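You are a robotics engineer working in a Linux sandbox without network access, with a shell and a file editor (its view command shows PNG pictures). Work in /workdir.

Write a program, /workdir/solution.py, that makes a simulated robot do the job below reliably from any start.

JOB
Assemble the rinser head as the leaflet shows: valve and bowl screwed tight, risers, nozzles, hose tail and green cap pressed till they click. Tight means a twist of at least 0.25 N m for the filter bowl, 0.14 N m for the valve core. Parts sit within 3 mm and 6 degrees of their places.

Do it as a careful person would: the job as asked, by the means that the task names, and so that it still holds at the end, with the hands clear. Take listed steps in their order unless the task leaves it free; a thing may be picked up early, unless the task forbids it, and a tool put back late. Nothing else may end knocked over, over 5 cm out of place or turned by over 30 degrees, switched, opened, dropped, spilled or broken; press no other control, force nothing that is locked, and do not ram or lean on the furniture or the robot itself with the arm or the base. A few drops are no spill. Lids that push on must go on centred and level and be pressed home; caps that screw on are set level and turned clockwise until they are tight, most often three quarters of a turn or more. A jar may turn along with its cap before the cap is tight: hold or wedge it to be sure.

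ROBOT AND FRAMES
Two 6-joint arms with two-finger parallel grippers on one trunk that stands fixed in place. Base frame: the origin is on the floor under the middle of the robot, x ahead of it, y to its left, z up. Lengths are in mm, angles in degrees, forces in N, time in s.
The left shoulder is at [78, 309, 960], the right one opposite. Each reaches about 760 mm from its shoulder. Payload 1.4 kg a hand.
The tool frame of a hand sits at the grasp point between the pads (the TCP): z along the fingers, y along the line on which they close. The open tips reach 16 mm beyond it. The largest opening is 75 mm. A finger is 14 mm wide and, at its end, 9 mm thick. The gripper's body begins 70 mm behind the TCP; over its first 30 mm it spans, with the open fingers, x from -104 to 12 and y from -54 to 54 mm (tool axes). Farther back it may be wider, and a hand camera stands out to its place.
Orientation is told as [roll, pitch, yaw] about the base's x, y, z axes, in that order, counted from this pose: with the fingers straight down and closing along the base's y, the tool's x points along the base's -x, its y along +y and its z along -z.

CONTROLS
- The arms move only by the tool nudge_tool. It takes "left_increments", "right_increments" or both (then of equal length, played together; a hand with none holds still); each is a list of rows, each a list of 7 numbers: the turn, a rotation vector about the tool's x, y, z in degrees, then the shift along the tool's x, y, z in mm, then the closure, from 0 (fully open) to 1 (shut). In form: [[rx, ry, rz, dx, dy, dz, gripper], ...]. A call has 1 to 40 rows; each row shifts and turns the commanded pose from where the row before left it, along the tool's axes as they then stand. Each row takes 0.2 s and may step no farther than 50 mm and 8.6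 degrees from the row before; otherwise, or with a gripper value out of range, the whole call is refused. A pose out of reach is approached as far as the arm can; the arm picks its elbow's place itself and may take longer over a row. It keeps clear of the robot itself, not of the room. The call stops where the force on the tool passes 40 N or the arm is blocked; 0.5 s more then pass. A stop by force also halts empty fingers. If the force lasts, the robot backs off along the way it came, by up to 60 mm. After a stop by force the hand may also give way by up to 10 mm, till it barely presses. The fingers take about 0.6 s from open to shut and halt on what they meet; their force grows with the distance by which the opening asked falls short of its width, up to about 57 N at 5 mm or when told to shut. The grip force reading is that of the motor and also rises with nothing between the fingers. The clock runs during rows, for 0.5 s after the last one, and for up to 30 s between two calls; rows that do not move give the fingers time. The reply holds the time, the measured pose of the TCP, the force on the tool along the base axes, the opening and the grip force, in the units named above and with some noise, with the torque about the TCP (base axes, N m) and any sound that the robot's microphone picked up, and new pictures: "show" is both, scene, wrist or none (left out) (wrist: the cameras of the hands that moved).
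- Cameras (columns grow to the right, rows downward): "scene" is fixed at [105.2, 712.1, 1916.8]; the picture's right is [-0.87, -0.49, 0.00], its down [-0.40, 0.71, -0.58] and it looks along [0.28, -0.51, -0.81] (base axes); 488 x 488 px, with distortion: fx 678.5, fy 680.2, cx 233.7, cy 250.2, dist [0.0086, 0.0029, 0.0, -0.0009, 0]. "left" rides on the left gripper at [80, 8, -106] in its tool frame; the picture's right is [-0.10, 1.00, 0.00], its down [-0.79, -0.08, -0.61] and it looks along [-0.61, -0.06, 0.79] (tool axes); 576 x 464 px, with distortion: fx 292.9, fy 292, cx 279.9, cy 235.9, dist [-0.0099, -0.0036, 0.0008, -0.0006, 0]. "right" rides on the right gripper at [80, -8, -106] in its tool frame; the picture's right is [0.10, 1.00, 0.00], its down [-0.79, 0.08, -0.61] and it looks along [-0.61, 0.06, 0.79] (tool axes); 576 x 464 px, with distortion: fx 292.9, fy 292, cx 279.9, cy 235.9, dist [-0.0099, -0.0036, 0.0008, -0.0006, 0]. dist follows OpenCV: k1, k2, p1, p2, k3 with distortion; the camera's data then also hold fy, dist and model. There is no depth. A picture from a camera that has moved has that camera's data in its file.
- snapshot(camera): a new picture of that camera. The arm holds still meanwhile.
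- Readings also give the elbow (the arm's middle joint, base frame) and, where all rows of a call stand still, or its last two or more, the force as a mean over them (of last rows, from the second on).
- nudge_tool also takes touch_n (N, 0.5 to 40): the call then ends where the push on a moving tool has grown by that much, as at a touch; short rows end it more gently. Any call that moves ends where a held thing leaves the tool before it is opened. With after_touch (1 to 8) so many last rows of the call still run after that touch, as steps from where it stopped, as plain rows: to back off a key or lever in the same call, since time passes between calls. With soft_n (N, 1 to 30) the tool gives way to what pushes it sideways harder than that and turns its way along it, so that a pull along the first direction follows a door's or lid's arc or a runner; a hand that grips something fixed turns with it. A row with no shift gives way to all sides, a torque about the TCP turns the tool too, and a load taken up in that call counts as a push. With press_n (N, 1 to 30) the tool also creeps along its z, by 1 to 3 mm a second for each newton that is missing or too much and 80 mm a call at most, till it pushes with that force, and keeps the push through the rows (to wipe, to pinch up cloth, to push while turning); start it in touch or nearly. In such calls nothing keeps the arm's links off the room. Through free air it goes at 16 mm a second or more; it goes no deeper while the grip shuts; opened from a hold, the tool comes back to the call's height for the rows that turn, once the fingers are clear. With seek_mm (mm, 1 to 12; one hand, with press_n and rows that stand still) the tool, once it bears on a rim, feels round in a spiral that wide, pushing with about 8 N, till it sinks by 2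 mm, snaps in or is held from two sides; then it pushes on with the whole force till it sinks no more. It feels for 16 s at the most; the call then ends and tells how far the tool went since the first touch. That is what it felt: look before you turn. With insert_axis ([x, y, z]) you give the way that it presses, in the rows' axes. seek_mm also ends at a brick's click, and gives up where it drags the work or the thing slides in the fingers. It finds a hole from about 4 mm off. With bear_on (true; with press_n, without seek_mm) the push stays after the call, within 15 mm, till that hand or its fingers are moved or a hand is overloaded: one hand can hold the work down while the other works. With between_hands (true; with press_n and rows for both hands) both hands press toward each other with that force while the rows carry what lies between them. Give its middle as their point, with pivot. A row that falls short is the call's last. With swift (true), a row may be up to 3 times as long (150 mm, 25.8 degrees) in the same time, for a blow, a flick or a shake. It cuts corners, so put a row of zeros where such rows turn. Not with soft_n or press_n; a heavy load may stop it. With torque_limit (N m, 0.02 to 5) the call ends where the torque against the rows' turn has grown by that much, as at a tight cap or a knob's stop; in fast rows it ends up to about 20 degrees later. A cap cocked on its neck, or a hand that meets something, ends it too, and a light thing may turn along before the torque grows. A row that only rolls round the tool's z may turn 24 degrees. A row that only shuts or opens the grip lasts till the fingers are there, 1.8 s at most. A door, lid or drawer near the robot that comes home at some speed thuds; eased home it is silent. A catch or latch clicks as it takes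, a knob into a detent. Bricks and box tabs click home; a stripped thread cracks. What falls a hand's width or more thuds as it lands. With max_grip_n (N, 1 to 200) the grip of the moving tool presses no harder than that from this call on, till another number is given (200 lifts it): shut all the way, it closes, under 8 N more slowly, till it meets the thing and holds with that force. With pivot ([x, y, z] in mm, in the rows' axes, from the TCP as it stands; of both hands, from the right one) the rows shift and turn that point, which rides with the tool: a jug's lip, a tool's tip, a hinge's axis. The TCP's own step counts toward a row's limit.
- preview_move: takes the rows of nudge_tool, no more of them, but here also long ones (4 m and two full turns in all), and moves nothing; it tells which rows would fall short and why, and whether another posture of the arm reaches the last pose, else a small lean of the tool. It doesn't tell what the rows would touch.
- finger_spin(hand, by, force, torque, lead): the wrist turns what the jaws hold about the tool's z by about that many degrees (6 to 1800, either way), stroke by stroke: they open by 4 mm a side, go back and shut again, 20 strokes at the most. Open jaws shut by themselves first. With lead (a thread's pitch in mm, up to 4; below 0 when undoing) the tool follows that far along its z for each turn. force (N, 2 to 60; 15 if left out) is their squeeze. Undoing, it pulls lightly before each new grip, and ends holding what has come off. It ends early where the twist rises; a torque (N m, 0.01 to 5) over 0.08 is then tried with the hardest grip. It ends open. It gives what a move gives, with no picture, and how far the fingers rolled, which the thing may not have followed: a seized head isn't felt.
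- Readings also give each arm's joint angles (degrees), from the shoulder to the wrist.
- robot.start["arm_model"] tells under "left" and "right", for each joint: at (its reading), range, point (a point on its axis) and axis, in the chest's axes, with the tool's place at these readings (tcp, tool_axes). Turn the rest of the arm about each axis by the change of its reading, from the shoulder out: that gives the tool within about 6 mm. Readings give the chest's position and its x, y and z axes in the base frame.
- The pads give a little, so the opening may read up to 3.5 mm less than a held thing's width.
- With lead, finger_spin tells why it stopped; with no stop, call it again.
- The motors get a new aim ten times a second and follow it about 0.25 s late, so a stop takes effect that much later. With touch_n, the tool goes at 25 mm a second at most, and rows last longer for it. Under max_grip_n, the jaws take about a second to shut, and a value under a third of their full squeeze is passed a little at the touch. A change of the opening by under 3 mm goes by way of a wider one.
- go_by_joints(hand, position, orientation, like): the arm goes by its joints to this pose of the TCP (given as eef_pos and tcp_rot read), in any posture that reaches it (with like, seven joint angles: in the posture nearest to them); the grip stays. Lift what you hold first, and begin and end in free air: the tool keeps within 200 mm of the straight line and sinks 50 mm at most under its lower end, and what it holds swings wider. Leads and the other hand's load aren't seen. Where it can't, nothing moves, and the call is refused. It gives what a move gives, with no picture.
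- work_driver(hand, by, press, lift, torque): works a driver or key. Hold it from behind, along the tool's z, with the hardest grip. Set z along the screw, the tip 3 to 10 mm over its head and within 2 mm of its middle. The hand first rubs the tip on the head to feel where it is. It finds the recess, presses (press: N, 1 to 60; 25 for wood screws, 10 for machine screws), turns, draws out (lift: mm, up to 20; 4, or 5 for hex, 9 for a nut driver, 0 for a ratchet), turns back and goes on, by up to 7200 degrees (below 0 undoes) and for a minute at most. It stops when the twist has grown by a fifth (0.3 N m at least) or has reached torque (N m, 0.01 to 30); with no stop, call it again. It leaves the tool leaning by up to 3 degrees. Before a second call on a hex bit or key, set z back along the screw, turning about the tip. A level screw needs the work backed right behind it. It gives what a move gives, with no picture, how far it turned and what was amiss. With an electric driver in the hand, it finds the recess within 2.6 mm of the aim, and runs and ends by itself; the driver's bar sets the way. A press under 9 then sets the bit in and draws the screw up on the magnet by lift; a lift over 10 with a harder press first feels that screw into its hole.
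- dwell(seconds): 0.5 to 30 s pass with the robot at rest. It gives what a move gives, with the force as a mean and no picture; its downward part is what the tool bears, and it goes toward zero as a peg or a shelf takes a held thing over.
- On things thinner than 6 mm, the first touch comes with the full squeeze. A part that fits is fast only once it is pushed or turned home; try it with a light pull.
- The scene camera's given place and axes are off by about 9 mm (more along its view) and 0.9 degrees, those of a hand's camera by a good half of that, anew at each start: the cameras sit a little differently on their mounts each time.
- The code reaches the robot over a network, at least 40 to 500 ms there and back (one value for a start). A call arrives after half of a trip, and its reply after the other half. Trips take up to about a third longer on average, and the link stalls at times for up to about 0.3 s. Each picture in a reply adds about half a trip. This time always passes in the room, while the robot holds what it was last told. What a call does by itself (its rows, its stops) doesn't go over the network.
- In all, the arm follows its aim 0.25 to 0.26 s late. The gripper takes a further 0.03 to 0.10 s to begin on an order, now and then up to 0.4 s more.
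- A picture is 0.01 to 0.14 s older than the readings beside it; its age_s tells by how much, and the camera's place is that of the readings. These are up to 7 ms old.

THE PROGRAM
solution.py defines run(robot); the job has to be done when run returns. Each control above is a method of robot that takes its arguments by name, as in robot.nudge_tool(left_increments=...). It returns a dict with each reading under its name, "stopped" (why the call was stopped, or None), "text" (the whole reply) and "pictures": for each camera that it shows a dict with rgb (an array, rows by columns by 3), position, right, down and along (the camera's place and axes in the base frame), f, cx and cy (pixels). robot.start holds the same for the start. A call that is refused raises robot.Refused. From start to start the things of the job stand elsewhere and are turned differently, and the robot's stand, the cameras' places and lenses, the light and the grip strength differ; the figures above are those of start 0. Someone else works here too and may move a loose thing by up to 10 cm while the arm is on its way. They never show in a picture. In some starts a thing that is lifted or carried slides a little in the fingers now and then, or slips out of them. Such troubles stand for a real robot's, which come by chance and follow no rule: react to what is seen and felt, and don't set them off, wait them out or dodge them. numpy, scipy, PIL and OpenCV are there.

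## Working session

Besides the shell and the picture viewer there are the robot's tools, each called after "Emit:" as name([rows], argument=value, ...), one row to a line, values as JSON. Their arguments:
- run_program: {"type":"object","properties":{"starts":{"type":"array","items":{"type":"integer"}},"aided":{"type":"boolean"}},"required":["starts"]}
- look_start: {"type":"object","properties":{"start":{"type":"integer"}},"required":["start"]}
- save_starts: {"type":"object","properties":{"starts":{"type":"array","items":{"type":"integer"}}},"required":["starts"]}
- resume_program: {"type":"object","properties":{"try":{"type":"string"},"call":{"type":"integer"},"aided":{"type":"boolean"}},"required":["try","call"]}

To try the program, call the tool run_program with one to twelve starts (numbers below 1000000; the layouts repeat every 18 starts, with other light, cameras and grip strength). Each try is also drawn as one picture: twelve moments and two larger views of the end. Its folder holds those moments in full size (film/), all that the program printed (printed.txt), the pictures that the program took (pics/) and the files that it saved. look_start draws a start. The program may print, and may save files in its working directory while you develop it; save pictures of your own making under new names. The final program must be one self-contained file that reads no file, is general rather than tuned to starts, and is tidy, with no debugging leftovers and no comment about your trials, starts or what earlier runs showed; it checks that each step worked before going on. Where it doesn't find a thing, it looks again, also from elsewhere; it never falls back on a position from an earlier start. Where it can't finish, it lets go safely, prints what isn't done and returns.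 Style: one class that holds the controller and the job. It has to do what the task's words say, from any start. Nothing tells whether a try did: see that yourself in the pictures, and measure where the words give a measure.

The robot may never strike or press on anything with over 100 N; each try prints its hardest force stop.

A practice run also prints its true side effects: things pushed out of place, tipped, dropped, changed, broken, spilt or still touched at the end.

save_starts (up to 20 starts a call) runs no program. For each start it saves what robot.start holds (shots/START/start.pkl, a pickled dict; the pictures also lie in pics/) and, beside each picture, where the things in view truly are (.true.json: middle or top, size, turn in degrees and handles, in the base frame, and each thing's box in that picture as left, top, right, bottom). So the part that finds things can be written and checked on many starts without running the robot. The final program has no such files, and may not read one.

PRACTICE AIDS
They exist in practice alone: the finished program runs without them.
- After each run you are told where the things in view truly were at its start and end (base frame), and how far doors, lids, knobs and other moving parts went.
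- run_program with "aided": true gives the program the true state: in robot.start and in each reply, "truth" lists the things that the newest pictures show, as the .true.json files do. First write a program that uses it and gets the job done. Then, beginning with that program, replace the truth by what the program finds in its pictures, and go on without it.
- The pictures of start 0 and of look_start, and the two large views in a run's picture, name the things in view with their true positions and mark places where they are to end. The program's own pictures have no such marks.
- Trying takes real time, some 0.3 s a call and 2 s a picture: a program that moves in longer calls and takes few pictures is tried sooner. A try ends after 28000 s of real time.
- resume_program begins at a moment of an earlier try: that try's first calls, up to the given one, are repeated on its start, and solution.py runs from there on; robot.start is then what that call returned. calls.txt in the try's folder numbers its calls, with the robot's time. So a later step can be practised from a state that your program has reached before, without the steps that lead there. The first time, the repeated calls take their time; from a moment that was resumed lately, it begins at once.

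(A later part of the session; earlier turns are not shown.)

```bash
cd /workdir; sed -n 1,330p src/h_job.py
```

```text
    # ------------------------------------------------------------ keeping track of things

    def take_bearings(self, view, kinds=LANDMARKS):
        """Corrects where a hand is thought to be by the nearest landmark that shows well in its view."""
        doubt = 2 * sum(self.eye_doubt(view)) + np.diag([2, 2, 1, 0.02, 0.02, 0.02])
        known = [self.landmarks[kind] for kind in kinds if kind in self.landmarks]
        for thing in sorted(known, key=lambda thing: norm(thing.pose[:3, 3] - self.tool(view.hand)[:3, 3])):
            fit = self.sight(SHAPES[thing.kind], view, thing.pose, doubt, (8, 4, 3, 2, 1.5, 1.5), self.parts)
            change = thing.pose @ inv(fit.pose)
            tip = self.tool(view.hand)[:3, 3]
            if fit.matched > 45 and fit.quality > 0.5 and norm(apply(change, tip) - tip) < 10:
                self.fix[view.hand], view.eye = change @ self.fix[view.hand], change @ view.eye
                return True
        return False

    def face_manifold(self, view, strictly=False):
        """Takes bearings from the manifold, which has to be found again if it does not show where it was."""
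        if not self.take_bearings(view, ["manifold"]):
            self.landmarks["manifold"].lost = True
            raise self.balked(view.hand, "the manifold is not where it was")
        if strictly:
            self.notice_gaps(view)
            if any(part.lost for part in self.fitted()):
                raise Setback("a fitted part does not show")

    def views_of(self, point, distance):
        """Yields views of a point from ever other sides, with an empty hand where one can get there."""
        relief, taken = self.relief(self.held.values()), []
        options = []
        for hand, swing, lean in itertools.product(HANDS, range(-90, 91, 30), range(-15, 46, 15)):
            pose = tool_pose(point, heading(point - SHOULDER[hand]) + swing, lean) @ shift(z=-distance)
            margin = joint_margin(self.motors_for(hand, pose))
            if margin > 3 and room_on(relief, pose[None], hand_at(FULL_GAP), HAND[:, 3])[0] > 25:
                cost = abs(lean) / 15 + abs(swing) / 90 + 10 / margin + 9 * bool(self.held[hand])
                options.append((cost + norm(self.tool(hand)[:3, 3] - point) / 250, hand, pose))
        for _, hand, pose in sorted(options, key=lambda option: option[0]):
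            if all(angle_between(pose[:3, 0], other[:3, 0]) > 55 for other in taken):
                taken.append(pose)
                self.gap[hand] = self.gap[hand] if self.held[hand] else FULL_GAP
                self.travel(hand, pose)
                view = self.picture(hand)
                self.take_bearings(view)
                yield view

    def look_for(self, kind, near=None):
        """Looks for one more part of a kind, round a point or else all over the bench; returns whether it is found."""
        spots = [np.array([x, y, TABLE]) for y in (-330, -110, 110, 330) for x in (420, 600)]
        for spot in spots if near is None else [np.r_[near[:2], TABLE]]:
            views, found = [], []
            for view in itertools.islice(self.views_of(spot, 190), 3):
                views.append(view)
                found = self.search(kind, views, 1, spot, 170) if len(views) > 1 else []
                if found:
                    break
            for view in views:
                view.bench = over_bench(view, self.inland, BENCH[1, 0] + 60)
            for tilts in (None, PROPPED[kind]):
                found = found or self.search(kind, views, 1, spot, 170, tilts)
            if found:
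                self.parts += found
                return True
        return False

    def forget(self, part):
        self.parts = [other for other in self.parts if other is not part]

    def find_manifold(self):
        """Finds the manifold again after it has been moved."""
        manifold = self.landmarks["manifold"]
        for view in self.views_of(manifold.pose[:3, 3], 210):
            fits = [fit_shape(SHAPES["manifold"], [view], lambda x, pose=pose: pose @ planar(x[0], x[1], x[2], x[3]),
                              [10, 10, 2, 4], (14, 7, 4, 3, 2, 1.5), self.parts)
                    for pose in [manifold.pose, *search_flat("manifold", view)]]
            best = max(fits, key=lambda fit: fit.matched)
            if best.matched > 100 and best.quality > 0.55:
                manifold.pose, manifold.lost = shift(z=TABLE - best.pose[2, 3]) @ best.pose, False
                for part in self.fitted():
                    part.pose = manifold.pose @ frame(part.seat)
                return
        raise Missing("the manifold is nowhere to be seen")

    def notice_gaps(self, view):
        """Marks as lost the parts that the view should show and does not."""
        places = np.array([shift(dx, dy) for dx in range(-8, 9, 4) for dy in range(-8, 9, 4)])
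        for part in self.parts:
            screwed = part.seat is not None and part.step.manner == "screw"
            if norm(middle_of(part) - view.eye[:3, 3]) < 320 and not screwed:
                net, area = colour_match(part.kind, places @ part.pose, [view], self.things([part]))
                part.lost = part.lost or (area > 150 and net.max() < -0.55 * area)

    def track(self, part, view):
        """Fits a loose part anew to a close view; returns how far it has shifted, or None if it lies otherwise."""
        middle, least = middle_of(part), LEAST_SCORE.get(part.kind, 0.9) - 0.25
        screens = self.screens_near(middle, SIZE[part.kind], [part])
        resting = abs(self.rested(part.kind, part.pose)[2, 3] - part.pose[2, 3]) < 1.5
        same = self.refined(part.kind, part.pose, [view], screens, 0 if resting else 1)
        other = self.identify(part.kind, [view], np.r_[middle[:2], self.floor_under(middle)], [part])
        best = other if other and other.score > max(same.score + 0.25, least) else same
        if best.score < least:
            part.lost = True
            return None
        change, part.pose = best.pose @ inv(part.pose), best.pose
        return change if best is same and norm(apply(change, middle) - middle) < 8 else None

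    def see_in_hand(self, view):
        """Measures how the held part sits between the fingers, where it may have slid or swivelled."""
        part, tool = self.held[view.hand], view.eye @ inv(self.mount(view.hand))
        views = [whole(view)]

        def fitted(guess, doubt):
            fit = fit_shape(SHAPES[part.kind], views, lambda x: tool @ twist(x) @ guess, doubt, (3, 3, 2, 1.5, 1.5))
            moved = untwist(inv(tool) @ fit.pose @ inv(part.gripped))
            fit.worth = rated(part.kind, fit, views).score - 0.025 * norm(moved[:3]) - 0.016 * norm(moved[3:])
            fit.worth += 0.5 * jet_shown(fit.pose, views) if part.kind == "nozzle" else 0
            return fit

        steps = np.array([(dx, 0, dz) for dx in np.arange(-12, 12.1, 1.2) for dz in np.arange(-14, 14.1, 1.4)])
        swivels, slides = np.arange(-42, 43, 6), np.array([frame(step) for step in steps])
        guesses = np.array([slides @ turn(Y * swivel) @ part.gripped for swivel in swivels])
        match = match_map(part.kind, tool @ guesses, views) - 0.01 * norm(steps, axis=1)
        same, steady = fitted(part.gripped, [1.5, 0.6, 1, 1, 1, 1]), len(swivels) // 2
        fits = [fitted(guesses[row, match[row].argmax()], [2, 0.6, 2, 1, 1 if row == steady else 3, 1])
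                for row in {steady, *np.argsort(0.003 * np.abs(swivels) - match.max(1))[:3]}]
        best = max([same, *fits], key=lambda fit: fit.worth + 0.05 * (fit is same))
        part.pose, part.in_hand = best.pose, inv(tool) @ best.pose
        if best.worth > same.worth + 0.25:
            part.gripped = part.in_hand
        return best

    def see_seat(self, view, step):
        """The frame of the manifold as what carries the step's seat has it, which may stand a little askew."""
        hosts = [part for part in self.fitted() if abs(part.seat[2] + HEIGHT[part.kind] - step.mouth) < 3]
        shape = [Record(**{**vars(solid), "middle": solid.middle + part.seat})
                 for part in hosts for solid in SHAPES[part.kind]]
        manifold = self.landmarks["manifold"].pose
        if not shape:
            return manifold
        fit = fit_shape(shape, [view], lambda x: manifold @ frame(step.place) @ planar(*x) @ frame(-step.place),
                        [1.5, 1.5, 0.5, 0.7], (5, 3, 2, 1.5), [p for p in self.things(hosts) if p.kind != "board"])
        return fit.pose if fit.matched > 25 and fit.quality > 0.4 else manifold

    def see_fitted(self, part, view):
        """The height over its seat at which a fitted part shows, or None if it does not show there."""
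        manifold, views = self.landmarks["manifold"].pose, [whole(view)]
        screens = self.screens_near(middle_of(part), 30, [part])
        poses = np.array([manifold @ frame(part.seat + Z * rise) for rise in np.arange(-8, 12.1, 0.5)])
        pose = poses[match_map(part.kind, [poses], views, screens).argmax()]
        fit = fit_shape(SHAPES[part.kind], views, lambda x: pose @ frame(x), [0.5, 0.5, 3], (3, 2, 1.5), screens)
        shown = rated(part.kind, fit, views, screens).score > LEAST_SCORE.get(part.kind, 0.9) - 0.35
        return (inv(manifold) @ fit.pose)[2, 3] - part.seat[2] if shown else None

    def inspect(self, part):
        """The height over its seat at which a fitted part shows from one of several sides, or None."""
        rises = (self.see_fitted(part, view) for view in itertools.islice(self.views_of(middle_of(part), 110), 3))
        return next((rise for rise in rises if rise is not None), None)

    # ------------------------------------------------------------ picking up and putting down

    def way_back(self, tool):
        """The way back from a tool pose along which the camera keeps the part in sight, per mm of height."""
        return tool[:3, 2] / tool[2, 2] if tool[2, 0] > 0.1 and tool[2, 2] < -0.5 else Z

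    def opening(self, part, tool, width):
        """The widest useful opening of the fingers round a part that keeps them clear of other things."""
        relief = self.relief([part])
        gaps = np.minimum(width + 2 * np.array([10, 8, 6, LEAST_SPARE]), FULL_GAP)
        rooms = np.array([room_on(relief, tool[None], hand_at(gap + 3), HAND[:, 3])[0] for gap in gaps])
        return gaps[np.argmax(rooms >= min(rooms.max(), 4) - 0.5)]

    def grip(self, hand, part, width):
        """Shuts the fingers on a part and makes sure that they have it."""
        opening, self.gap[hand] = self.gap[hand], 0.0
        self.drive(hand, [self.ease(hand)] * 2)
        if not -6 < self.reading[hand + "_finger_gap"] - width < 3.5:
            self.set_gap(hand, opening)
            raise self.balked(hand, f"the fingers missed the {part.kind}")
        self.held[hand], part.width = part, width
        part.in_hand = inv(self.tool(hand)) @ part.pose

    def lookout(self, hand, part, tool):
        """A pose over a grasp from which the camera sees the part steeply, and past whatever stands round it."""
        middle, relief, ways = middle_of(part), self.relief(), []
        points, screens = apply(part.pose, SKIN[part.kind].points[::4]), self.screens_near(middle, 80, [part])
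        for ease, swing, rise in itertools.product((0, 12, 24, 36, 48), (0, -35, 35), (55, 80)):
            turned = frame(middle) @ turn(Z * swing) @ turn(tool[:3, 1] * ease) @ frame(-middle) @ tool
            pose = frame(self.way_back(turned) * rise) @ turned
            eye = pose @ self.mount(hand)
            if not ways or (joint_margin(self.motors_for(hand, pose)) > 1
                            and room_on(relief, pose[None], hand_at(self.gap[hand]), HAND[:, 3])[0] > 12):
                slant = max(angle_between(eye[:3, 3] - middle, Z) - 48, 0)
                hidden = screened(screens, points, Record(eye=eye)).mean()
                ways.append((12 * hidden + (slant / 10) ** 2 + ease / 20 + abs(swing) / 18 + rise / 25, pose))
        return min(ways, key=lambda way: way[0])[1]

    def pick(self, move):
        """Looks at a part from just above, and lifts it if it still lies as the move has it."""
        hand, part, way = move.hand, move.part, self.way_back(move.pick)
        self.gap[hand], self.goal[hand] = min(move.grasp.width + 30, FULL_GAP), move.pick
        lookout = self.lookout(hand, part, move.pick)
        self.travel(hand, lookout)
        view = self.picture(hand)
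        sure = self.take_bearings(view)
        change = self.track(part, view)
        if sure:
            self.notice_gaps(view)
        if part.lost:
            raise self.balked(hand, f"the {part.kind} does not show where it was")
        if change is None or any(other.lost for other in self.parts):
            return False
        goal = change @ move.pick
        if norm(lookout[:3, :3] - move.pick[:3, :3]) > 0.1:
            self.go(hand, frame(way * 45) @ goal)
        self.gap[hand] = self.opening(part, goal, move.grasp.width)
        self.approach(hand, goal, way, (30, 22, 12, 5))
        self.arrive(hand, goal, np.array(GRASP_LEEWAY.get(part.kind, (2.2, 2.5, 3.5))))
        self.grip(hand, part, move.grasp.width)
        part.in_hand = part.gripped = centred(inv(self.tool(hand)) @ goal @ inv(move.grasp.pose), move.grasp)
        self.follow(hand, self.sweep(hand, [self.posture[hand], self.raised(hand, goal, 35)], 12))
        self.see_in_hand(self.picture(hand))
        return True

    def best_hold(self, hand, poses, fitting=False):
        """Which of these poses the held part can best be brought to as it sits in the fingers, or None."""
        part = self.held[hand]
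        grasp = Record(pose=inv(part.in_hand), width=part.width, fits=True)
        cost = self.hold_costs(hand, [grasp], poses, self.relief([part]), fitting, leeway=2.5)[0][0]
        return poses[cost.argmin()] if np.isfinite(cost.min()) else None

    def put(self, hand, place=None):
        """Sets the held part down: at the place if it still can be, else wherever there is room."""
        part = self.held[hand]

        def choices():
            if place is not None:
                yield spins_of(part.kind, place)
            relief = self.relief([part])
            for stance in (np.eye(4), turn(Y * 90))[:1 if part.kind in ("bar", "seal") else 2]:
                yield from (spins_of(part.kind, pose) for pose in self.free_places(part.kind, stance, relief))
            yield from (turns_of(part.kind, pose) for pose in self.free_places(part.kind, part.pose, relief))

        place = next((pose for pose in (self.best_hold(hand, poses) for poses in choices()) if pose is not None), None)
        if place is None:
            raise Setback(f"there is no place to put the {part.kind} down")
        self.travel(hand, shift(z=30) @ place @ inv(part.in_hand))
        view = self.picture(hand)
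        self.see_in_hand(view)
        self.take_bearings(view)
        goal = place @ inv(part.in_hand)
        self.approach(hand, goal, Z, (20, 12, 5))
        self.lower(hand, part.in_hand[:3, 3], 14)
        self.push(hand, part.in_hand[:3, 3], (1, 0), 1)
        part.pose = frame((self.tool(hand) @ part.in_hand - place)[:3, 3] * [1, 1, 0]) @ place
        self.release(hand)

    def release(self, hand):
        """Opens the fingers and draws them back from the part."""
        part, self.held[hand] = self.held[hand], None
        self.set_gap(hand, self.opening(part, self.tool(hand), part.width))
        self.draw_back(hand)

    def draw_back(self, hand):
        tool = self.tool(hand)
        stations = [self.raised(hand, frame(self.way_back(tool) * rise) @ tool, 0) for rise in (0, 20, 55)]
        self.follow(hand, self.sweep(hand, stations, 12))

    # ------------------------------------------------------------ fitting

    def line_up(self, hand, step):
        """Brings the held part just over its seat; returns the tool's pose with the part's foot at the mouth."""
        part, manifold = self.held[hand], self.landmarks["manifold"].pose
        pose = self.best_hold(hand, self.seat_poses(step, manifold), True)
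        if pose is None:
            raise Setback(f"the {part.kind} sits awry in the fingers")
        mouth = shift(*step.place[:2], step.mouth) @ frame(axes=(inv(manifold) @ pose)[:3, :3])
        above = max(heights_on(self.relief([part]), pose[:3, 3])[0] - TABLE - step.mouth, 0)
        self.goal[hand] = manifold @ mouth @ inv(part.in_hand)
        self.travel(hand, shift(z=above + 24) @ self.goal[hand])
        for last in (False, True):
            view = self.picture(hand)
            self.see_in_hand(view)
            self.face_manifold(view)
            part.pose = self.tool(hand) @ part.in_hand
            goal = self.see_seat(view, step) @ mouth @ inv(part.in_hand)
            if not last:
                self.approach(hand, goal, Z, (above + 15, above + 9, 9)[:2 + (above > 3)])
        return goal

    def dip(self, hand, goal, heights):
        """Lifts the held part and lowers it from one height over a pose to another, always in the same way.

        The joints all come from the same side each time, so friction holds them back by the same amount.
        """
        foot = self.held[hand].in_hand[:3, 3]
        level = self.steered(hand, goal, foot, 0 * Z)
        steering = self.steering(hand, foot, level)
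        top, bottom = (level + height * steering[:, 2] for height in heights)
        aside = np.eye(6)[4] * np.copysign(1.0, steering[4, 2])
        rise = heights[0] - (apply(self.pose_at(hand, self.posture[hand]), foot) - apply(goal, foot))[2]
        lifted, high = self.posture[hand] + max(rise, 0) * steering[:, 2], top + 6 * steering[:, 2]
        self.follow(hand, [lifted, high + aside, high + aside, (high + top + aside) / 2,
                           *np.linspace(top, bottom, int(np.ptp(heights) / 1.5) + 2)])

    def try_seat(self, hand, step, goal, enough):
        """Lowers the held part at a pose, after rehearsing that in the air; returns whether it has sunk in enough."""
        foot, clicks = self.held[hand].in_hand[:3, 3], max(self.clicks, len(self.clicking()))
        mouth, depth = apply(goal, foot), step.mouth - step.place[2] - step.slack

        def sunk():
            return mouth[2] - apply(self.tool(hand), foot)[2]

        def clicked():
            return step.manner == "click" and self.clicks > clicks

        for height, share in ((8, 0.9), (6, 0.6), (6, 0.4), (6, 0.35)):
            self.dip(hand, goal, (height + 4, height))
            miss = self.learn(hand, foot, mouth + Z * height, share)
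            if norm(miss * [1, 1, 0.3]) < 1.1 and height < 8:
                break
        self.dip(hand, goal, (6, 0))
        self.lower(hand, foot, depth + (0 if step.slack else 7))
        if clicked() or sunk() > max(enough + 1, 7 * (step.kind in STIFF_FITS)):
            return True
        self.press(hand, foot, mouth - Z * depth, step.brace, 17 if step.kind in STIFF_FITS else 8, clicks + 1)
        if clicked() or sunk() > enough:
            return True
        self.push(hand, foot, (3, 0), 1)
        self.follow(hand, [self.posture[hand] + rise * self.steering(hand, foot, self.posture[hand])[:, 2]
                           for rise in np.arange(3, max(sunk(), 0) + 13, 3)])
        return False
```

```bash
cd /workdir; sed -n 331,641p src/h_job.py
```

```text
    def enter(self, hand, step):
        """Lowers the held part into its seat; where it lands on the rim, it is lifted and tried a little aside.

        The bowl sinks by little, but the cartridge guides it and the turning finds its thread: less is asked of it.
        """
        depth, clicks = step.mouth - step.place[2] - step.slack, None
        for count, spot in enumerate(likely_misses(self.tool(hand)[:3, 0])):
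            if count % 2 == 0 or clicks != self.clicks:
                goal, clicks = self.line_up(hand, step), self.clicks
            enough = 2.4 - 1.2 * count if step.kind == "bowl" else max(0.62 * depth, 6 * (step.kind in STIFF_FITS))
            if self.try_seat(hand, step, frame(spot) @ goal, enough):
                return frame(spot) @ goal
        raise self.balked(hand, f"the {step.kind} does not find its way in")

    def press(self, hand, point, end, brace, most, clicks):
        """Pushes a point of the tool down ever harder toward where it should end, till so many clicks have taken.

        It ends pushing lightly, since a pull undoes them.
        """
        force = 3

        def slant():
            aside = brace * self.landmarks["manifold"].pose[:3, 0]
            aside = aside + 0.5 * (end - apply(self.tool(hand), point)) * [1, 1, 0] / (force + 3)
            return aside * min(1, 0.45 / max(norm(aside), 0.01))

        while force < most - 1:
            stop, force = self.push(hand, point, (force, force + 2.5), 2, slant()), force + 2.5
            if apply(self.tool(hand), point)[2] < end[2] - 9:
                self.push(hand, point, (0, 0), 1)
                raise self.balked(hand, "nothing bears the push")
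            if stop or self.clicks >= clicks:
                break
        self.push(hand, point, (min(force, 12), 4), 2, slant())

    def take_as_fitted(self, part, step):
        part.step, part.seat, part.turned, part.tight, part.stuck_at = step, step.place.copy(), 0.0, False, -np.inf
        part.pose = self.landmarks["manifold"].pose @ frame(part.seat)
        return part

    def fit(self, hand, step):
        """Takes the held part to its seat, clicks it home if it is that sort, and looks whether it sits there."""
        part, foot = self.held[hand], self.held[hand].in_hand[:3, 3]
        end = apply(self.enter(hand, step), foot) - Z * (step.mouth - step.place[2])
        self.take_as_fitted(part, step)
        if step.kind == "bar" or self.clicks < len(self.clicking()) and step.kind not in STIFF_FITS:
            self.press(hand, foot, end, step.brace, 15, len(self.clicking()))
        elif step.kind not in STIFF_FITS:
            self.push(hand, foot, (4, 3), 1)
        self.release(hand)
        view = self.picture(hand)
        if self.take_bearings(view, ["manifold"]):
            self.notice_gaps(view)
        clicked = step.manner == "click" and self.clicks >= len(self.clicking())
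        part.lost = self.see_fitted(part, view) is None and not clicked

    def clicking(self):
        """The fitted parts that have to click, the newest first."""
        parts = [part for part in self.fitted() if part.step.manner == "click"]
        return sorted(parts, key=lambda part: [step is part.step for step in LEAFLET].index(True), reverse=True)

    def poke(self, part, most):
        """Presses a fitted part home with the fingertips, by way of the bar if that covers it."""
        top, gap = part.seat + Z * HEIGHT[part.kind], POKE_GAP.get(part.kind, 0.0)
        for bar in (other for other in self.fitted() if other.kind == "bar" and part.kind == "riser"):
            top, gap = bar.seat + [np.copysign(50, top[0]), 0, HEIGHT["bar"]], 0.0
        top, relief, ways = apply(self.landmarks["manifold"].pose, top), self.relief(), []
        for hand, swing, lean in itertools.product(HANDS, range(-105, 106, 15), range(-20, 46, 5)):
            tip = np.array([np.clip(-lean / 3, -4, 4), 0, 14.5])
            tool = tool_pose(top, heading(top - SHOULDER[hand]) + swing, lean) @ frame(-tip)
            margin = joint_margin(self.motors_for(hand, np.array([tool, shift(z=40) @ tool]))).min()
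            if margin > 1:
                room = room_on(relief, (shift(z=4) @ tool)[None], hand_at(gap)[8:], HAND[8:, 3])[0]
                cost = (lean / 12) ** 2 + abs(swing) / 60 + 12 / margin + max(5 - room, 0) ** 2
                ways.append((cost + self.bad_record(hand, tool), hand, tool, tip))
        if not ways:
            return
        _, hand, tool, tip = min(ways, key=lambda way: way[0])
        self.gap[hand], self.goal[hand] = 40.0, tool
        self.travel(hand, shift(z=45) @ tool)
        self.face_manifold(self.picture(hand), True)
        self.gap[hand] = gap
        self.approach(hand, tool, Z, (28, 20, 13, 9), tip)
        self.lower(hand, tip, 20)
        if abs(apply(self.tool(hand), tip)[2] - top[2] - 2) < 7:
            self.press(hand, tip, top, part.step.brace, most, len(self.clicking()))
        self.push(hand, tip, (3, 0), 1)
        self.follow(hand, self.sweep(hand, [self.posture[hand], self.raised(hand, tool, 45)], 12))

    def secure(self):
        """Presses the parts that click, one after another, till all their clicks have taken."""
        parts = self.clicking()
        suspects = parts[:1] + sorted(parts[1:], key=lambda part: part.kind != "riser")
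        for most, part in [*itertools.product((19,), suspects), *itertools.product((29,), suspects[:3])]:
            if self.clicks + self.excused < len(parts):
                self.poke(part, most)
        self.excused = max(len(parts) - self.clicks, 0)

    # ------------------------------------------------------------ screwing

    def stroke_for(self, part):
        """The hand and its tool poses for the longest easy clockwise stroke on a fitted part."""
        relief, ways, aloft = self.relief([part]), [], HAND[:, 2] < -5
        grasps = [grasp for grasp in GRASPS[part.kind]
                  if grasp.fits and grasp.pose[2, 2] < -0.6 and apply(grasp.pose, 16 * Z)[2] > 16.5]
        poses = np.array([part.pose @ turn(-Z * spin) for spin in range(0, 360, STROKE_STEP)])
        for hand in HANDS:
            costs, tools = self.hold_costs(hand, grasps, poses, relief)
            for grasp, cost, row in zip(grasps, costs, tools):
                free, points = np.isfinite(cost), hand_at(min(grasp.width + 20, FULL_GAP))[aloft]
                if free.any():
                    room = room_on(relief, shift(z=-THREAD_DEPTH) @ row[free], points, HAND[aloft, 3])
                    cost[free] += (np.maximum(10 - room, 0) / 2.5) ** 2
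                order = np.roll(np.arange(len(cost)), -cost.argmax())
                for easy, run in itertools.groupby(order, lambda k, cost=cost: cost[k] < 12):
                    run = list(run)
                    if easy and len(run) > 5:
                        ways.append((cost[run].mean() + grasp.cost + 300 / len(run), hand, grasp, row[run]))
        if not ways:
            raise Setback(f"no grasp can turn the {part.kind}")
        return min(ways, key=lambda way: way[0])[1:]

    def twist_on(self, hand, part):
        """The twist with which the held part resists a clockwise turn."""
        lever = (self.tool(hand)[:3, 3] - part.pose[:3, 3]) / 1000
        return (self.reading[hand + "_wrist_torque"] + np.cross(lever, self.reading[hand + "_ft_force"]))[2]

    def stroke(self, hand, tools, strains):
        """Turns the held part through the tool poses, ever more warily; returns whether it is tight.

        It is when the twist is well over what is needed, or stays over it while the fingers slip. A push from above
        keeps the manifold from turning along.
        """
        part, path = self.held[hand], self.motors_for(hand, tools)
        foot, needed = part.in_hand[:3, 3], part.step.twist_needed
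        loads = np.array([self.load(hand, foot, -SCREW_PUSH * Z, q) for q in path])
        self.follow(hand, path[[0, 0]], np.outer((0.5, 1), loads[0]))
        at, tight = 0, False
        while at < len(path) - 1 and not tight:
            degrees = STROKE_STEP if strains else 12 if part.turned > 0.75 * part.step.turn else 32
            ahead = slice(at + 1, min(at + 1 + degrees // STROKE_STEP, len(path)))
            if self.follow(hand, path[ahead], loads[ahead]):
                raise self.balked(hand, f"the {hand} hand met something")
            part.turned, at = part.turned + STROKE_STEP * (ahead.stop - ahead.start), ahead.stop - 1
            strain = self.twist_on(hand, part)
            if strain > 0.17:
                strains.append(strain)
            elif at > 4:
                strains.clear()
            tight = strain > 1.4 * needed + 0.18 or sum(past > needed + 0.1 for past in strains) > 7
        return tight

    def tighten(self, part):
        """Screws a part down stroke by stroke till it is tight."""
        hand, grasp, tools = self.stroke_for(part)
        way, strains, manifold = self.way_back(tools[0]), [], self.landmarks["manifold"]
        self.gap[hand] = opening = self.opening(part, tools[0], grasp.width)
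        self.goal[hand] = tools[0]
        self.travel(hand, frame(way * 55) @ tools[0])
        self.face_manifold(self.picture(hand))
        self.approach(hand, tools[0], way, (30, 20, 10, 4))
        start = part.seat[2]
        while part.turned < 1.8 * part.step.turn:
            lowered = shift(z=part.seat[2] - start) @ tools
            self.arrive(hand, lowered[0], np.array([2.5, 2.5, 2.5]))
            self.grip(hand, part, grasp.width)
            tight = self.stroke(hand, lowered, strains)
            part.seat = part.step.place - Z * THREAD_DEPTH * min(part.turned / part.step.turn, 1)
            part.pose = manifold.pose @ frame(part.seat)
            self.push(hand, part.in_hand[:3, 3], (SCREW_PUSH / 2, 0), 2)
            if tight:
                self.release(hand)
                again, part.stuck_at = part.turned < part.stuck_at + 60, part.turned
                if part.turned < (0.5 if again else 0.85) * part.step.turn:
                    raise self.balked(hand, f"the {part.kind} jams before it is home")
                part.tight = True
                self.face_manifold(self.picture(hand), True)
                return
            self.held[hand] = None
            self.set_gap(hand, opening)
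            self.follow(hand, self.motors_for(hand, lowered[::3][::-1]))
            self.restate_aim(hand)
        self.draw_back(hand)
        part.step, part.seat = None, None
        raise Setback(f"the {part.kind} does not take its thread")

    # ------------------------------------------------------------ the job

    def look_over(self):
        """Looks at what is built from two sides, and marks as lost what does not show in its place."""
        manifold = self.landmarks["manifold"]
        self.shaken, manifold.lost = False, True
        for view in itertools.islice(self.views_of(apply(manifold.pose, Z * 60), 150), 2):
            if self.take_bearings(view, ["manifold"]):
                manifold.lost = False
                self.notice_gaps(view)

    def tidy_up(self):
        """Empties the hands, and finds again whatever is not where it was thought to be."""
        for hand in HANDS:
            part = self.held[hand]
            if part and part.seat is not None:
                self.release(hand)
            elif part:
                self.put(hand)
        if self.shaken and self.fitted() and not self.landmarks["manifold"].lost:
            self.look_over()
        if self.landmarks["manifold"].lost:
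            self.find_manifold()
        for part in [part for part in self.parts if part.lost]:
            if part.seat is not None and self.inspect(part) is not None:
                part.lost = False
            else:
                self.forget(part)
                self.look_for(part.kind, middle_of(part))

    def part_for(self, step):
        return next((part for part in self.fitted() if part.step is step), None)

    def steps_left(self):
        return [step for step in LEAFLET
                if not self.part_for(step) or step.manner == "screw" and not self.part_for(step).tight]

    def advance(self, step):
        """Does the next thing that a step of the leaflet needs."""
        if self.part_for(step):
            self.tighten(self.part_for(step))
        elif any(part.kind == step.kind for part in self.loose()):
            move = self.next_move(step)
            if self.pick(move):
                if move.final:
                    self.fit(move.hand, step)
                else:
                    self.put(move.hand, move.place)
        else:
            part = self.take_as_fitted(Record(kind=step.kind, lost=False), step)
            if self.inspect(part) is not None:
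                self.parts.append(part)
            elif not self.look_for(step.kind):
                raise Missing(f"a {step.kind} is nowhere to be seen")

    def go_on(self):
        """Does the next thing that the job needs; returns whether there was any.

        Pressing an outer nozzle lifts the far riser out of its click, and the inner ones press it back.
        """
        self.tidy_up()
        steps = self.steps_left()
        if not steps or steps[0].kind != "nozzle" and not self.part_for(steps[0]):
            self.secure()
        if steps:
            self.checked = False
            self.advance(steps[0])
        elif not self.checked:
            self.shaken = self.checked = True
        else:
            return False
        return True

    def assemble(self):
        """Works through the leaflet, trying anew after each setback, till it is done or no more headway is made."""
        least_left, troubles = len(LEAFLET), []
        while True:
            try:
                troubles.append(Setback("it takes too many moves"))
                if not self.go_on():
                    return
            except Setback as setback:
                troubles[-1] = setback
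            if len(self.steps_left()) < least_left:
                least_left, troubles = len(self.steps_left()), []
            if len(troubles) > PATIENCE or sum(isinstance(trouble, Missing) for trouble in troubles) > 2:
                raise troubles[-1]

    def take_stock(self):
        """Looks over the bench and finds the manifold and the parts."""
        views = self.survey()
        if "manifold" not in self.landmarks:
            raise Missing("the manifold is nowhere to be seen")
        for kind, count in PARTS.items():
            self.parts += self.search(kind, views, count)
        self.sightings.clear()

    def finish(self):
        """Lets go of whatever is held, and takes both hands clear."""
        for hand in HANDS:
            try:
                if self.held[hand]:
                    (self.put if self.held[hand].seat is None else self.release)(hand)
                self.travel(hand, PARK[hand])
            except Setback as setback:
                print(f"The {hand} hand is not clear: {setback}.")

    def work(self):
        """Does the job, and tells how far it got."""
        try:
            self.take_stock()
            self.assemble()
        except Setback as setback:
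            print(f"Stopped: {setback}.")
        self.finish()
        if self.steps_left():
            print(f"Not done: {', '.join(step.kind for step in self.steps_left())}.")
        elif self.clicks < len(self.clicking()):
            print(f"Only {self.clicks} of {len(self.clicking())} parts were heard to click.")
        else:
            print("The rinser head is assembled.")


def run(robot):
    RinserAssembly(robot).work()
```

```bash
cd /workdir; cat src/f_motion.py; cat src/c_grasps.py
```

```text
    # ------------------------------------------------------------ moving

    def motors_for(self, hand, poses):
        """The motors' angles that truly put the tool at these poses."""
        q = inverse(hand, frame(-self.error[hand][6:9]) @ inv(self.fix[hand]) @ poses) - self.error[hand][:6]
        return 2 * q - bent(q, 0)

    def pose_at(self, hand, q):
        return self.fix[hand] @ true_forward(hand, bent(q, 0), self.error[hand])

    def play(self, hand, aims, **options):
        """Sends the arm's aim through these poses; returns why it stopped, if it did."""
        rows, last = [], self.aim[hand]
        for aim in aims:
            step = untwist(inv(last) @ aim)
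            count = int(max(norm(step[:3]) / 48, norm(step[3:]) / 8.4)) + 1
            for between in [last @ twist(step * k / count) for k in range(1, count + 1)]:
                row = untwist(inv(last) @ between)
                rows.append(([*map(float, np.roll(row, 3)), 1 - self.gap[hand] / FULL_GAP], between))
                last = between
        while rows:
            chunk, rows = rows[:40], rows[40:]
            self.reading = self.robot.nudge_tool(**{hand + "_increments": [row for row, _ in chunk]}, **options)
            self.aim[hand] = chunk[-1][1]
            sounds = sounds_in(self.reading["text"])
            self.clicks += sounds.count("snap") - sounds.count("pop")
            if self.reading["stopped"]:
                self.aim[hand] = self.tool_reading(hand)
                self.posture[hand] = self.anchor[hand] = self.joints(hand)
            self.check_hold(hand)
            if self.reading["stopped"]:
                return self.reading["stopped"]
        return None

    def check_hold(self, hand):
        part = self.held[hand]
        if part and self.reading[hand + "_finger_gap"] < 0.4 * part.width:
            self.held[hand] = None
            if part.seat is None:
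                part.pose, part.lost = self.rested(part.kind, self.tool(hand) @ part.in_hand), True
            raise Setback(f"the {part.kind} slipped out of the fingers")

    def follow(self, hand, path, loads=0.0, **options):
        """Moves the joints along a path of angles, each one aimed ahead by what friction and loads hold it back."""
        aims = []
        for q, load in zip(np.add(path, self.bias[hand]), loads * np.ones(np.shape(path))):
            moves = np.abs(q - self.anchor[hand]) > 0.1
            self.sense[hand] = np.where(moves, np.sign(q - self.anchor[hand]), self.sense[hand])
            self.anchor[hand] = np.where(moves, q, self.anchor[hand])
            aims.append(q + load + self.sense[hand] * (JOINT_LAG + BACKLASH))
        self.posture[hand] = path[-1]
        return self.drive(hand, aims + aims[-1:], **options)

    def drive(self, hand, aims, **options):
        """Sends the arm's aim through these joint angles, which are kept clear of the joints' ends."""
        return self.play(hand, [forward(hand, q) for q in np.clip(aims, JOINT_LOW + 1, JOINT_HIGH - 1)], **options)

    def restate_aim(self, hand):
        """Tells the robot the arm's aim outright: stops and rows that fall short put the count of rows off."""
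        aim = self.aim[hand]
        angles = Rotation.from_matrix(aim[:3, :3] @ FINGERS_DOWN).as_euler("xyz", degrees=True)
        try:
            self.reading = self.robot.go_by_joints(hand=hand, position=aim[:3, 3].tolist(), orientation=angles.tolist(),
                                                   like=list(self.reading[hand + "_joint angles"]))
        except self.robot.Refused:
            pass

    def steering(self, hand, point, q):
        """Joint angles per mm that shift a point of the tool by elbow and wrist, which stick least."""
        slopes = slopes_of(lambda change: apply(forward(hand, q + change), point), 6)[1] * [0, 0, 1, 1, 1, 0]
        return slopes.T @ inv(slopes @ slopes.T + 0.1 * np.eye(3))

    def steered(self, hand, goal, point, offset):
        """Joint angles that put a point of the tool off its place in a pose, if possible with the shoulder as there."""
        q, target = self.raised(hand, goal, 0), apply(goal, point) + offset
        start = q = np.where(np.abs(q - self.posture[hand]) < [0.4, 0.7, 0, 0, 0, 0], self.posture[hand], q)
        for _ in range(4):
            q = q + self.steering(hand, point, q) @ (target - apply(self.pose_at(hand, q), point))
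        if joint_margin(q) > 0.5 and np.abs(q - start).max() < 3 + 0.35 * norm(offset):
            return q
        return self.raised(hand, frame(offset) @ goal, 0)

    def balked(self, hand, what):
        """Notes that the pose which a hand is making for has gone badly, so that plans avoid it; returns the setback."""
        self.spoilt[hand].append(self.goal[hand])
        self.shaken |= any(norm(middle_of(part) - self.goal[hand][:3, 3]) < 130 for part in self.fitted())
        return Setback(what)

    def bad_record(self, hand, tools):
        """A cost for tool poses that are like those that have gone badly."""
        return sum(7.0 * ((norm(tools[..., :3, 3] - pose[:3, 3], axis=-1) < 20)
                          & ((tools[..., :3, :3] * pose[:3, :3]).sum((-1, -2)) > 2.9)) for pose in self.spoilt[hand])

    def learn(self, hand, point, meant, share=0.8):
        """Makes up from now on for a share of what a point of the tool has missed its place by.

        The shoulder is left where it has stuck, and leant downward into its friction so that it stays there.
        """
        miss = meant - apply(self.tool(hand), point)
        if norm(miss) > 25 or norm(miss) > 10 and norm(self.reading[hand + "_ft_force"]) > 8:
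            raise self.balked(hand, f"the {hand} hand met something")
        bias = np.clip(self.bias[hand] + share * self.steering(hand, point, self.posture[hand]) @ miss, -3.5, 3.5)
        bias[:2] = (self.joints(hand) + USUAL_BIAS - self.posture[hand])[:2]
        self.bias[hand], self.sense[hand][:2] = bias, (0, 0.5)
        self.anchor[hand] = np.r_[(self.posture[hand] + bias)[:2], self.anchor[hand][2:]]
        return miss

    def approach(self, hand, goal, way, heights, point=None):
        """Comes toward a pose along a way through free air, in steps that each make up for the last one's miss."""
        self.goal[hand] = goal
        if point is None:
            point = self.held[hand].in_hand[:3, 3] if self.held[hand] else np.zeros(3)
        for height in heights:
            q = self.steered(hand, goal, point, way * height)
            if self.follow(hand, self.sweep(hand, [self.posture[hand], q], 7)):
                raise self.balked(hand, f"the {hand} hand met something")
            miss = self.learn(hand, point, apply(goal, point) + way * height, 0.7)
        return miss

    def ease(self, hand):
        """Takes the joints to be where they are meant to be, with nothing learnt; returns an aim that leaves them so."""
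        self.posture[hand], self.bias[hand] = self.motors_for(hand, self.tool(hand)), USUAL_BIAS
        self.sense[hand], self.anchor[hand] = np.zeros(6), self.posture[hand] + USUAL_BIAS
        return self.anchor[hand]

    def arrive(self, hand, goal, leeway):
        """Takes the tool the last bit to a pose, till it is within the leeway along each of its axes.

        The joints are aimed a little short of what friction takes, and farther only when they stay stuck.
        """
        miss = self.approach(hand, goal, Z, (leeway[2] / 2,)) - Z * leeway[2] / 2
        shares, stuck = np.zeros(6), np.zeros(6)
        for count in range(10):
            if norm(miss @ goal[:3, :3] / leeway) < 1 + 0.06 * count or shares.max() > 1.7:
                break
            aim, before = self.ease(hand), self.joints(hand)
            steering = self.steering(hand, np.zeros(3), aim)
            if abs(miss[2]) > 0.6 * leeway[2]:
                step = steering @ np.clip(miss, -5, 5)
            else:
                step = np.r_[0, 0, 0, np.linalg.pinv(inv(steering[2:5])[:2, 1:]) @ miss[:2], 0]
            step *= np.abs(step) > 0.12
            shares = np.where(step * stuck > 0, shares + 0.35, 0)
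            self.drive(hand, [aim + 0.85 * step + np.sign(step) * JOINT_LAG * (CREEP_SHARE + shares)] * 2)
            stuck = step * (np.abs(self.joints(hand) - before) < np.clip(0.4 * np.abs(step), 0.05, 0.25))
            miss = (goal - self.tool(hand))[:3, 3]
        self.ease(hand)
        if np.max(np.abs(miss @ goal[:3, :3]) - leeway) > 2.5:
            raise self.balked(hand, f"the {hand} hand's fingers met something")

    def lower(self, hand, point, most):
        """Lowers a point of the tool in small steps, till it rests on something or has been sent that far."""
        levels, clicks = [apply(self.tool(hand), point)[2]], self.clicks
        for _ in range(int(most / 2)):
            stop = self.follow(hand, [self.posture[hand] - 2 * self.steering(hand, point, self.posture[hand])[:, 2]])
            levels.append(apply(self.tool(hand), point)[2])
            if stop or self.clicks != clicks or len(levels) > 2 and levels[-3] - levels[-1] < 1.8:
                break

    def load(self, hand, point, force, q):
        """How far to aim the joints ahead of their angles to push with a force at a point of the tool."""
        return force @ slopes_of(lambda change: apply(forward(hand, q + change), point), 6)[1] / STIFFNESS

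    def push(self, hand, point, forces, rows=3, slant=np.zeros(3)):
        """Takes the downward push at a point of the tool from one force to another, slanted by so much."""
        aim = self.ease(hand)
        loads = np.outer(np.linspace(*forces, rows + 1)[1:], self.load(hand, point, slant - Z, aim))
        return self.drive(hand, aim + loads)

    def sweep(self, hand, stations, step):
        """Joint angles through some postures, the tool moving by about so many mm a row."""
        path = []
        for start, goal in zip(stations, stations[1:]):
            poses = [forward(hand, start + (goal - start) * share) for share in np.linspace(0, 1, 7)]
            ways = [untwist(inv(a) @ b) for a, b in zip(poses, poses[1:])]
            count = int(6 * max(max(norm(way[:3]), 5.5 * norm(way[3:])) for way in ways) / step) + 1
            path += [start + (goal - start) * k / count for k in range(1, count + 1)]

    def travel(self, hand, goal):
        """Takes the tool to a pose elsewhere, with the other arm parked."""
        other = HANDS[1 - HANDS.index(hand)]
        if goal is not PARK[hand] and norm(self.tool(other)[:3, 3] - PARK[other][:3, 3]) > 60:
            self.travel(other, PARK[other])
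        self.fix[hand] = np.eye(4)
        self.go(hand, goal)

    def go(self, hand, goal):
        """Takes the tool to a pose by the lowest way that clears everything."""
        self.bias[hand] = USUAL_BIAS
        part, start = self.held[hand], self.tool(hand)
        points, needs = hand_at(max(self.reading[hand + "_finger_gap"], self.gap[hand]) + 10), HAND[:, 3]
        if part:
            points = np.vstack([points, apply(part.in_hand, CORNERS[part.kind][::4])])
            needs = np.r_[needs, np.zeros(len(points) - len(needs))]
        relief, ways = self.relief([part]), []
        ends = min(12, room_on(relief, np.array([start, goal]), points, needs).min() - 1)
        for level in (0, *range(830, 1011, 30)):
            stations = [self.raised(hand, start, max(level - start[2, 3], 0)), self.raised(hand, goal, max(level - goal[2, 3], 0))]
            path = self.sweep(hand, [self.posture[hand], *stations, self.raised(hand, goal, 0)], 28 if part else 42)
            room = room_on(relief, np.array([self.pose_at(hand, q) for q in self.sweep(hand, stations, 15)]), points, needs)
            ways.append((min(room.min(), 14 if level else ends), path))
            if room.min() >= (14 if level else max(ends, 5)):
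                ways = ways[-1:]
                break
        stop = self.follow(hand, max(ways, key=lambda way: way[0])[1])
        if stop:
            raise Setback(f"the {hand} arm was stopped on its way ({stop})")
        self.restate_aim(hand)

    def raised(self, hand, pose, by):
        """Joint angles for a pose raised by so much, and drawn toward the shoulder if it has to be."""
        inward = unit((SHOULDER[hand] - pose[:3, 3]) * [1, 1, 0])
        for back in (0, 10, 25, 50):
            q = self.motors_for(hand, frame(Z * by + inward * back) @ pose)
            if joint_margin(q) > -3:
                return q
        return np.clip(q, JOINT_LOW, JOINT_HIGH) if np.isfinite(q).all() else self.joints(hand)

    def set_gap(self, hand, gap):
        self.gap[hand] = float(np.clip(gap, 0, FULL_GAP))
        self.play(hand, [self.aim[hand]] * 2)

    def still_view(self, hand):
        """A view from a hand's camera, taken once the arm has come to rest."""
        for _ in range(3):
            before = self.tool_reading(hand)
            self.play(hand, [self.aim[hand]], show="wrist")
            if norm(untwist(inv(before) @ self.tool_reading(hand))) < 1.5:
                break
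        return self.raw_view(hand)

    def picture(self, hand):
        return self.develop(self.still_view(hand))

    def survey(self):
        """Looks over the bench with both hands, and learns their calibration from it."""
        views = []
        for hand in HANDS:
            self.travel(hand, PARK[hand])
        for hand in HANDS:
            for x, y, z, azimuth, lean in SURVEY:
                self.travel(hand, tool_pose((x, -y * SIDE[hand], z), -azimuth * SIDE[hand], lean))
                views.append(self.still_view(hand))
        for hand in HANDS:
            self.know_camera([view for view in views if view.hand == hand])
        self.calibrate([self.develop(view) for view in views])
        return views

# ---------------------------------------------------------------- the hand's shape, and the ways to hold a part

FULL_GAP = 75.0
LEAST_SPARE = 4.0  # between an open finger and the part
PARK = {hand: tool_pose((270, -470 * SIDE[hand], 1000), 0) for hand in HANDS}


def box_points(low, high, step):
    """Points over the faces of a box."""
    spans = [np.linspace(a, b, int(np.ceil((b - a) / step)) + 1) for a, b in zip(low, high)]
    points = np.stack(np.meshgrid(*spans), -1).reshape(-1, 3)
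    return points[((points == low) | (points == high)).any(1)]


def hand_points():
    """Points on the shut hand in the tool's frame: x, y, z, the room that each needs, and its finger's side."""
    rows = []
    for z in (16, 10, 4, -2, -8, -14, -20, -26, -32, -38, -44, -50):
        back = np.interp(-z, [-16, 0, 15, 30, 38, 50], [-6, -18, -37, -64, -79, -99])
        thick = np.interp(-z, [-16, 14, 38, 48], [6, 10, 19, 25])
        outer = np.linspace(back, 7, int((7 - back) / 15) + 2 if z % 12 == 4 else 2)
        spots = [(7, 0), (back, 0), *((x, thick) for x in outer), *[(back, thick / 2)] * (z < -25)]
        rows += [(x, side * y, z, np.interp(-z, [-16, 0, 30], [0, 1, 3]), side) for x, y in spots for side in (1, -1)]
    body = np.vstack([box_points((-104, -56, -100), (12, 56, -70), 20), box_points((66, -18, -124), (88, 18, -92), 18),
                      box_points((12, -12, -150), (70, 12, -110), 30), box_points((-90, -46, -215), (2, 46, -125), 46)])
    body = body[(body[:, 2] > -75) | (body[:, 2] < -95) | (body[:, 0] > 60)]
    return np.vstack([rows, np.c_[body, np.tile([5, 0], (len(body), 1))]])


HAND = hand_points()


def hand_at(gap):
    return HAND[:, :3] + HAND[:, 4:] * Y * gap / 2


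# Where a part is pinched: height on its axis, width there, and how much less good than the best place that is.
PINCHES = {"riser": ((46, 16, 0), (32, 16, 1)), "nozzle": ((13.5, 18, 0),), "cartridge": ((45, 30, 0), (30, 30, 1)),
           "bowl": ((46, 48, 0), (32, 48, 1)), "core": ((23, 25, 0),), "cap": ((14, 34, 0),),
           "tail": ((21, 20, 0), (36, 12, 2)), "seal": ((2, 48, 0),)}
GRASP_LEEWAY = {"nozzle": (1.6, 2.2, 1.8), "seal": (2.2, 1.6, 1.5), "cap": (2.2, 2.5, 2), "core": (2, 2.5, 2.2),
                "tail": (1.8, 2.5, 2.2)}  # by how much the tool may miss these small pinches, along its axes


def grasps_of(kind):
    """The ways to hold a part: the tool's pose in the part's frame, the width, a cost, and if it can be fitted so."""
    grasps, body = [], HAND[HAND[:, 2] < -60, :3]

    def add(pose, width, cost, fits, depths):
        for depth in depths:
            tool = pose @ shift(z=-depth)
            if distance_to(SHAPES[kind], apply(tool, body)).min() > 8:
                grasps.append(Record(pose=tool, width=width, fits=fits, cost=cost + 0.08 * depth + 3 * (depth > 13)))

    if kind == "bar":
        for along, lean in itertools.product(range(-75, 76, 25), range(-30, 51, 10)):
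            add(tool_pose((along, 0, 15), 0, lean), 26, abs(along) / 30 + (lean / 35) ** 2, along == 0, (3, 8, 12))
        return grasps
    depths = {"seal": (11, 14), "nozzle": (4, 8, 11, 12.5)}.get(kind, (3, 7, 11))
    for (height, width, cost), lean in itertools.product(PINCHES[kind], np.arange(-180, 180, 7.5)):
        steep = min(abs(lean), 180 - abs(lean)) if kind == "seal" else 0
        add(tool_pose((0, 0, height), 0, lean), width, cost + (steep / 20) ** 2, True, depths)
    if kind not in ("seal", "cap"):
        add(shift(z=HEIGHT[kind] / 2) @ turn(X * 90), HEIGHT[kind], 3, False, (3, 7, 11))
    return grasps


GRASPS = {kind: grasps_of(kind) for kind in PARTS}


def any_pinches(part):
    """Ways to take a part from above just as it lies, good only for moving it."""
    grasps, middle = [], middle_of(part)
    for azimuth, lean, depth in itertools.product(range(0, 360, 15), range(-30, 46, 15), (7, 11)):
        tool = inv(part.pose) @ tool_pose(middle, azimuth, lean)
        across = apply(inv(tool), CORNERS[part.kind])[:, 1]
        if np.ptp(across) < FULL_GAP - 10:
            grasps.append(Record(pose=tool @ shift(0, (across.min() + across.max()) / 2, -depth), width=np.ptp(across),
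                                 fits=False, cost=np.ptp(across) / 5 + 0.08 * depth))
    return grasps


def centred(in_hand, grasp):
    """A part's pose in the tool's frame, once the shutting fingers have centred it and turned it square to them."""
    miss = untwist(in_hand @ grasp.pose)
    return twist(miss * [1, 0, 1, 0, 1, 0]) @ inv(grasp.pose)


def spins_of(kind, pose):
    """The part's pose, turned about its own axis in every way that looks the same."""
    if kind == "bar":
        return np.array([pose, pose @ turn(Z * 180)])
    level = np.degrees(np.arctan2(pose[2, 1], pose[2, 0])) if abs(pose[2, 2]) < 0.99 else -heading(pose[:, 0])
    return np.array([pose @ turn(Z * (level + spin)) for spin in range(0, 360, 10)])


def turns_of(kind, pose):
    """The part's pose, turned about the vertical as far as it keeps to the same patch of floor."""
    middle = apply(pose, Z * HEIGHT[kind] / 2)
    yaws = range(0, 360, 15 if kind != "bar" and abs(pose[2, 2]) > 0.9 else 180)
    return np.array([frame(middle) @ turn(Z * yaw) @ frame(-middle) @ pose for yaw in yaws])


def seat(kind, at, foot, mouth, manner, slack=0.0, twist_needed=0.0, turn=0.0):
    """Where a part goes on the manifold: the heights over the deck of its foot there, and of what it enters.

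    The fingers may let go of it by the slack short of that. A push beyond the risers would lever the bar off them, so
    it is braced: slanted toward the bar's middle.
    """
    brace = -0.2 * np.sign(at[0]) * (kind == "nozzle" and abs(at[0]) > abs(RISER_PORTS[0][0]))
    return Record(kind=kind, place=np.array([*at, DECK + foot]), mouth=DECK + mouth, manner=manner, slack=slack,
                  brace=brace, twist_needed=twist_needed, turn=turn)


LEAFLET = (*(seat("riser", port, -12.6, 1.8, "click") for port in RISER_PORTS),
           seat("bar", (0, 46), 35.4, 47.4, "rest"),
           *(seat("nozzle", (x, 46), 53.6, 61.4, "click") for x in sorted(BAR_HOLES, key=abs, reverse=True)),
           seat("seal", NECK, 0, 11, "rest", 5),
           seat("cartridge", NECK, -0.6, 14.4, "rest"),
           seat("bowl", NECK, 7.4, 11, "screw", twist_needed=0.25, turn=1090),
           seat("core", VALVE_BOSS, -4.6, 6.3, "screw", twist_needed=0.14, turn=1250),
           seat("cap", VALVE_BOSS, 21.9, 31.4, "click"),
           seat("tail", HOSE_PORT, -11.6, 1.8, "click"))
THREAD_DEPTH = 4.0  # about how far the screwed parts sink over their turn
STROKE_STEP, SCREW_PUSH = 4, 14
PATIENCE = 24  # moves and setbacks that one step may take
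STIFF_FITS = ("nozzle", "cap")  # these have to be pushed from their mouths on
POKE_GAP = {"riser": 8.0, "tail": 4.0}  # the fingertips press on a tube's wall, not into its bore


def likely_misses(ahead, count=12):
    """Offsets at which to try a seat in turn, each the likeliest one left; sight errs most in the way ahead."""
    span = np.arange(-7, 7.1, 0.5)
    spots = np.stack(np.meshgrid(span, span, 0.0), -1).reshape(-1, 3)
    along = spots @ unit(ahead * [1, 1, 0])
    belief = (1 + along ** 2 / 9 + (norm(spots, axis=1) ** 2 - along ** 2) / 5) ** -3
    catches = 0.9 / (1 + (norm(spots[:, None] - spots, axis=-1) / 1.4) ** 5)
    for _ in range(count):
        best = (catches @ belief).argmax()
        belief *= 1 - catches[best]
        yield spots[best]


# Where the left hand's camera looks from at first (x, y, z, azimuth, lean); the right one mirrors it.
SURVEY = ((330, 430, 1000, 0, 0), (500, 440, 990, 10, 22), (440, 430, 960, -80, -10), (430, 230, 960, -75, -5),
          (500, 170, 990, -20, 25), (340, 150, 1000, -15, 0), (430, 150, 960, 65, 0))

RELIEF_CORNER, RELIEF_CELL, RELIEF_RINGS = np.array([100.0, -700.0]), 2.0, (0, 4, 8, 16)


def heights_on(relief, points):
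    """Heights under points, each the greatest within one of the rings; far below where nothing is known."""
    return sample(relief, (points[..., :2] - RELIEF_CORNER) / RELIEF_CELL, cv2.INTER_NEAREST)


def room_on(relief, poses, points, needs):
    """For each pose, by how much points that ride with it clear the relief, beyond what they need."""
    placed = points.astype(np.float32) @ np.swapaxes(poses[:, :3, :3], 1, 2).astype(np.float32) + poses[:, None, :3, 3]
    over = placed[..., 2:] - heights_on(relief, placed)
    return (np.maximum(over, np.float32([-99, 1.5, 5, 10])).min(-1) - needs).min(-1)


def crowding(relief, tools, width, leeway):
    """For each pose of the tool round a part so wide, the cost of what stands near the hand; endless where it hits."""
    cost, tips = np.zeros(len(tools)), HAND[:, 2] > 5
    for spare, which, wanted, scale, least in ((LEAST_SPARE, tips, 4, 2.5, -0.5), (0, tips, 0, 9, -0.5),
                                               (LEAST_SPARE, ~tips, 9, 4, -0.5), (9, HAND[:, 4] * ~tips != 0, 6, 5, -99)):
        free = np.isfinite(cost)
        if free.any():
            room = room_on(relief, tools[free], hand_at(min(width + 2 * spare, FULL_GAP))[which], HAND[which, 3])
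            cost[free] += np.where(room < least - leeway, np.inf, (np.clip(wanted - room, 0, 12) / scale) ** 2)
    return cost


def sounds_in(text):
    return [sound.strip() for line in re.findall(r"heard: (.*)", text) for sound in line.split(",")]


class Setback(Exception):
    """A step went otherwise than meant; the job looks again and tries anew."""


class Missing(Setback):
    """A thing, or a way to take it, was sought in every way and not found."""
```

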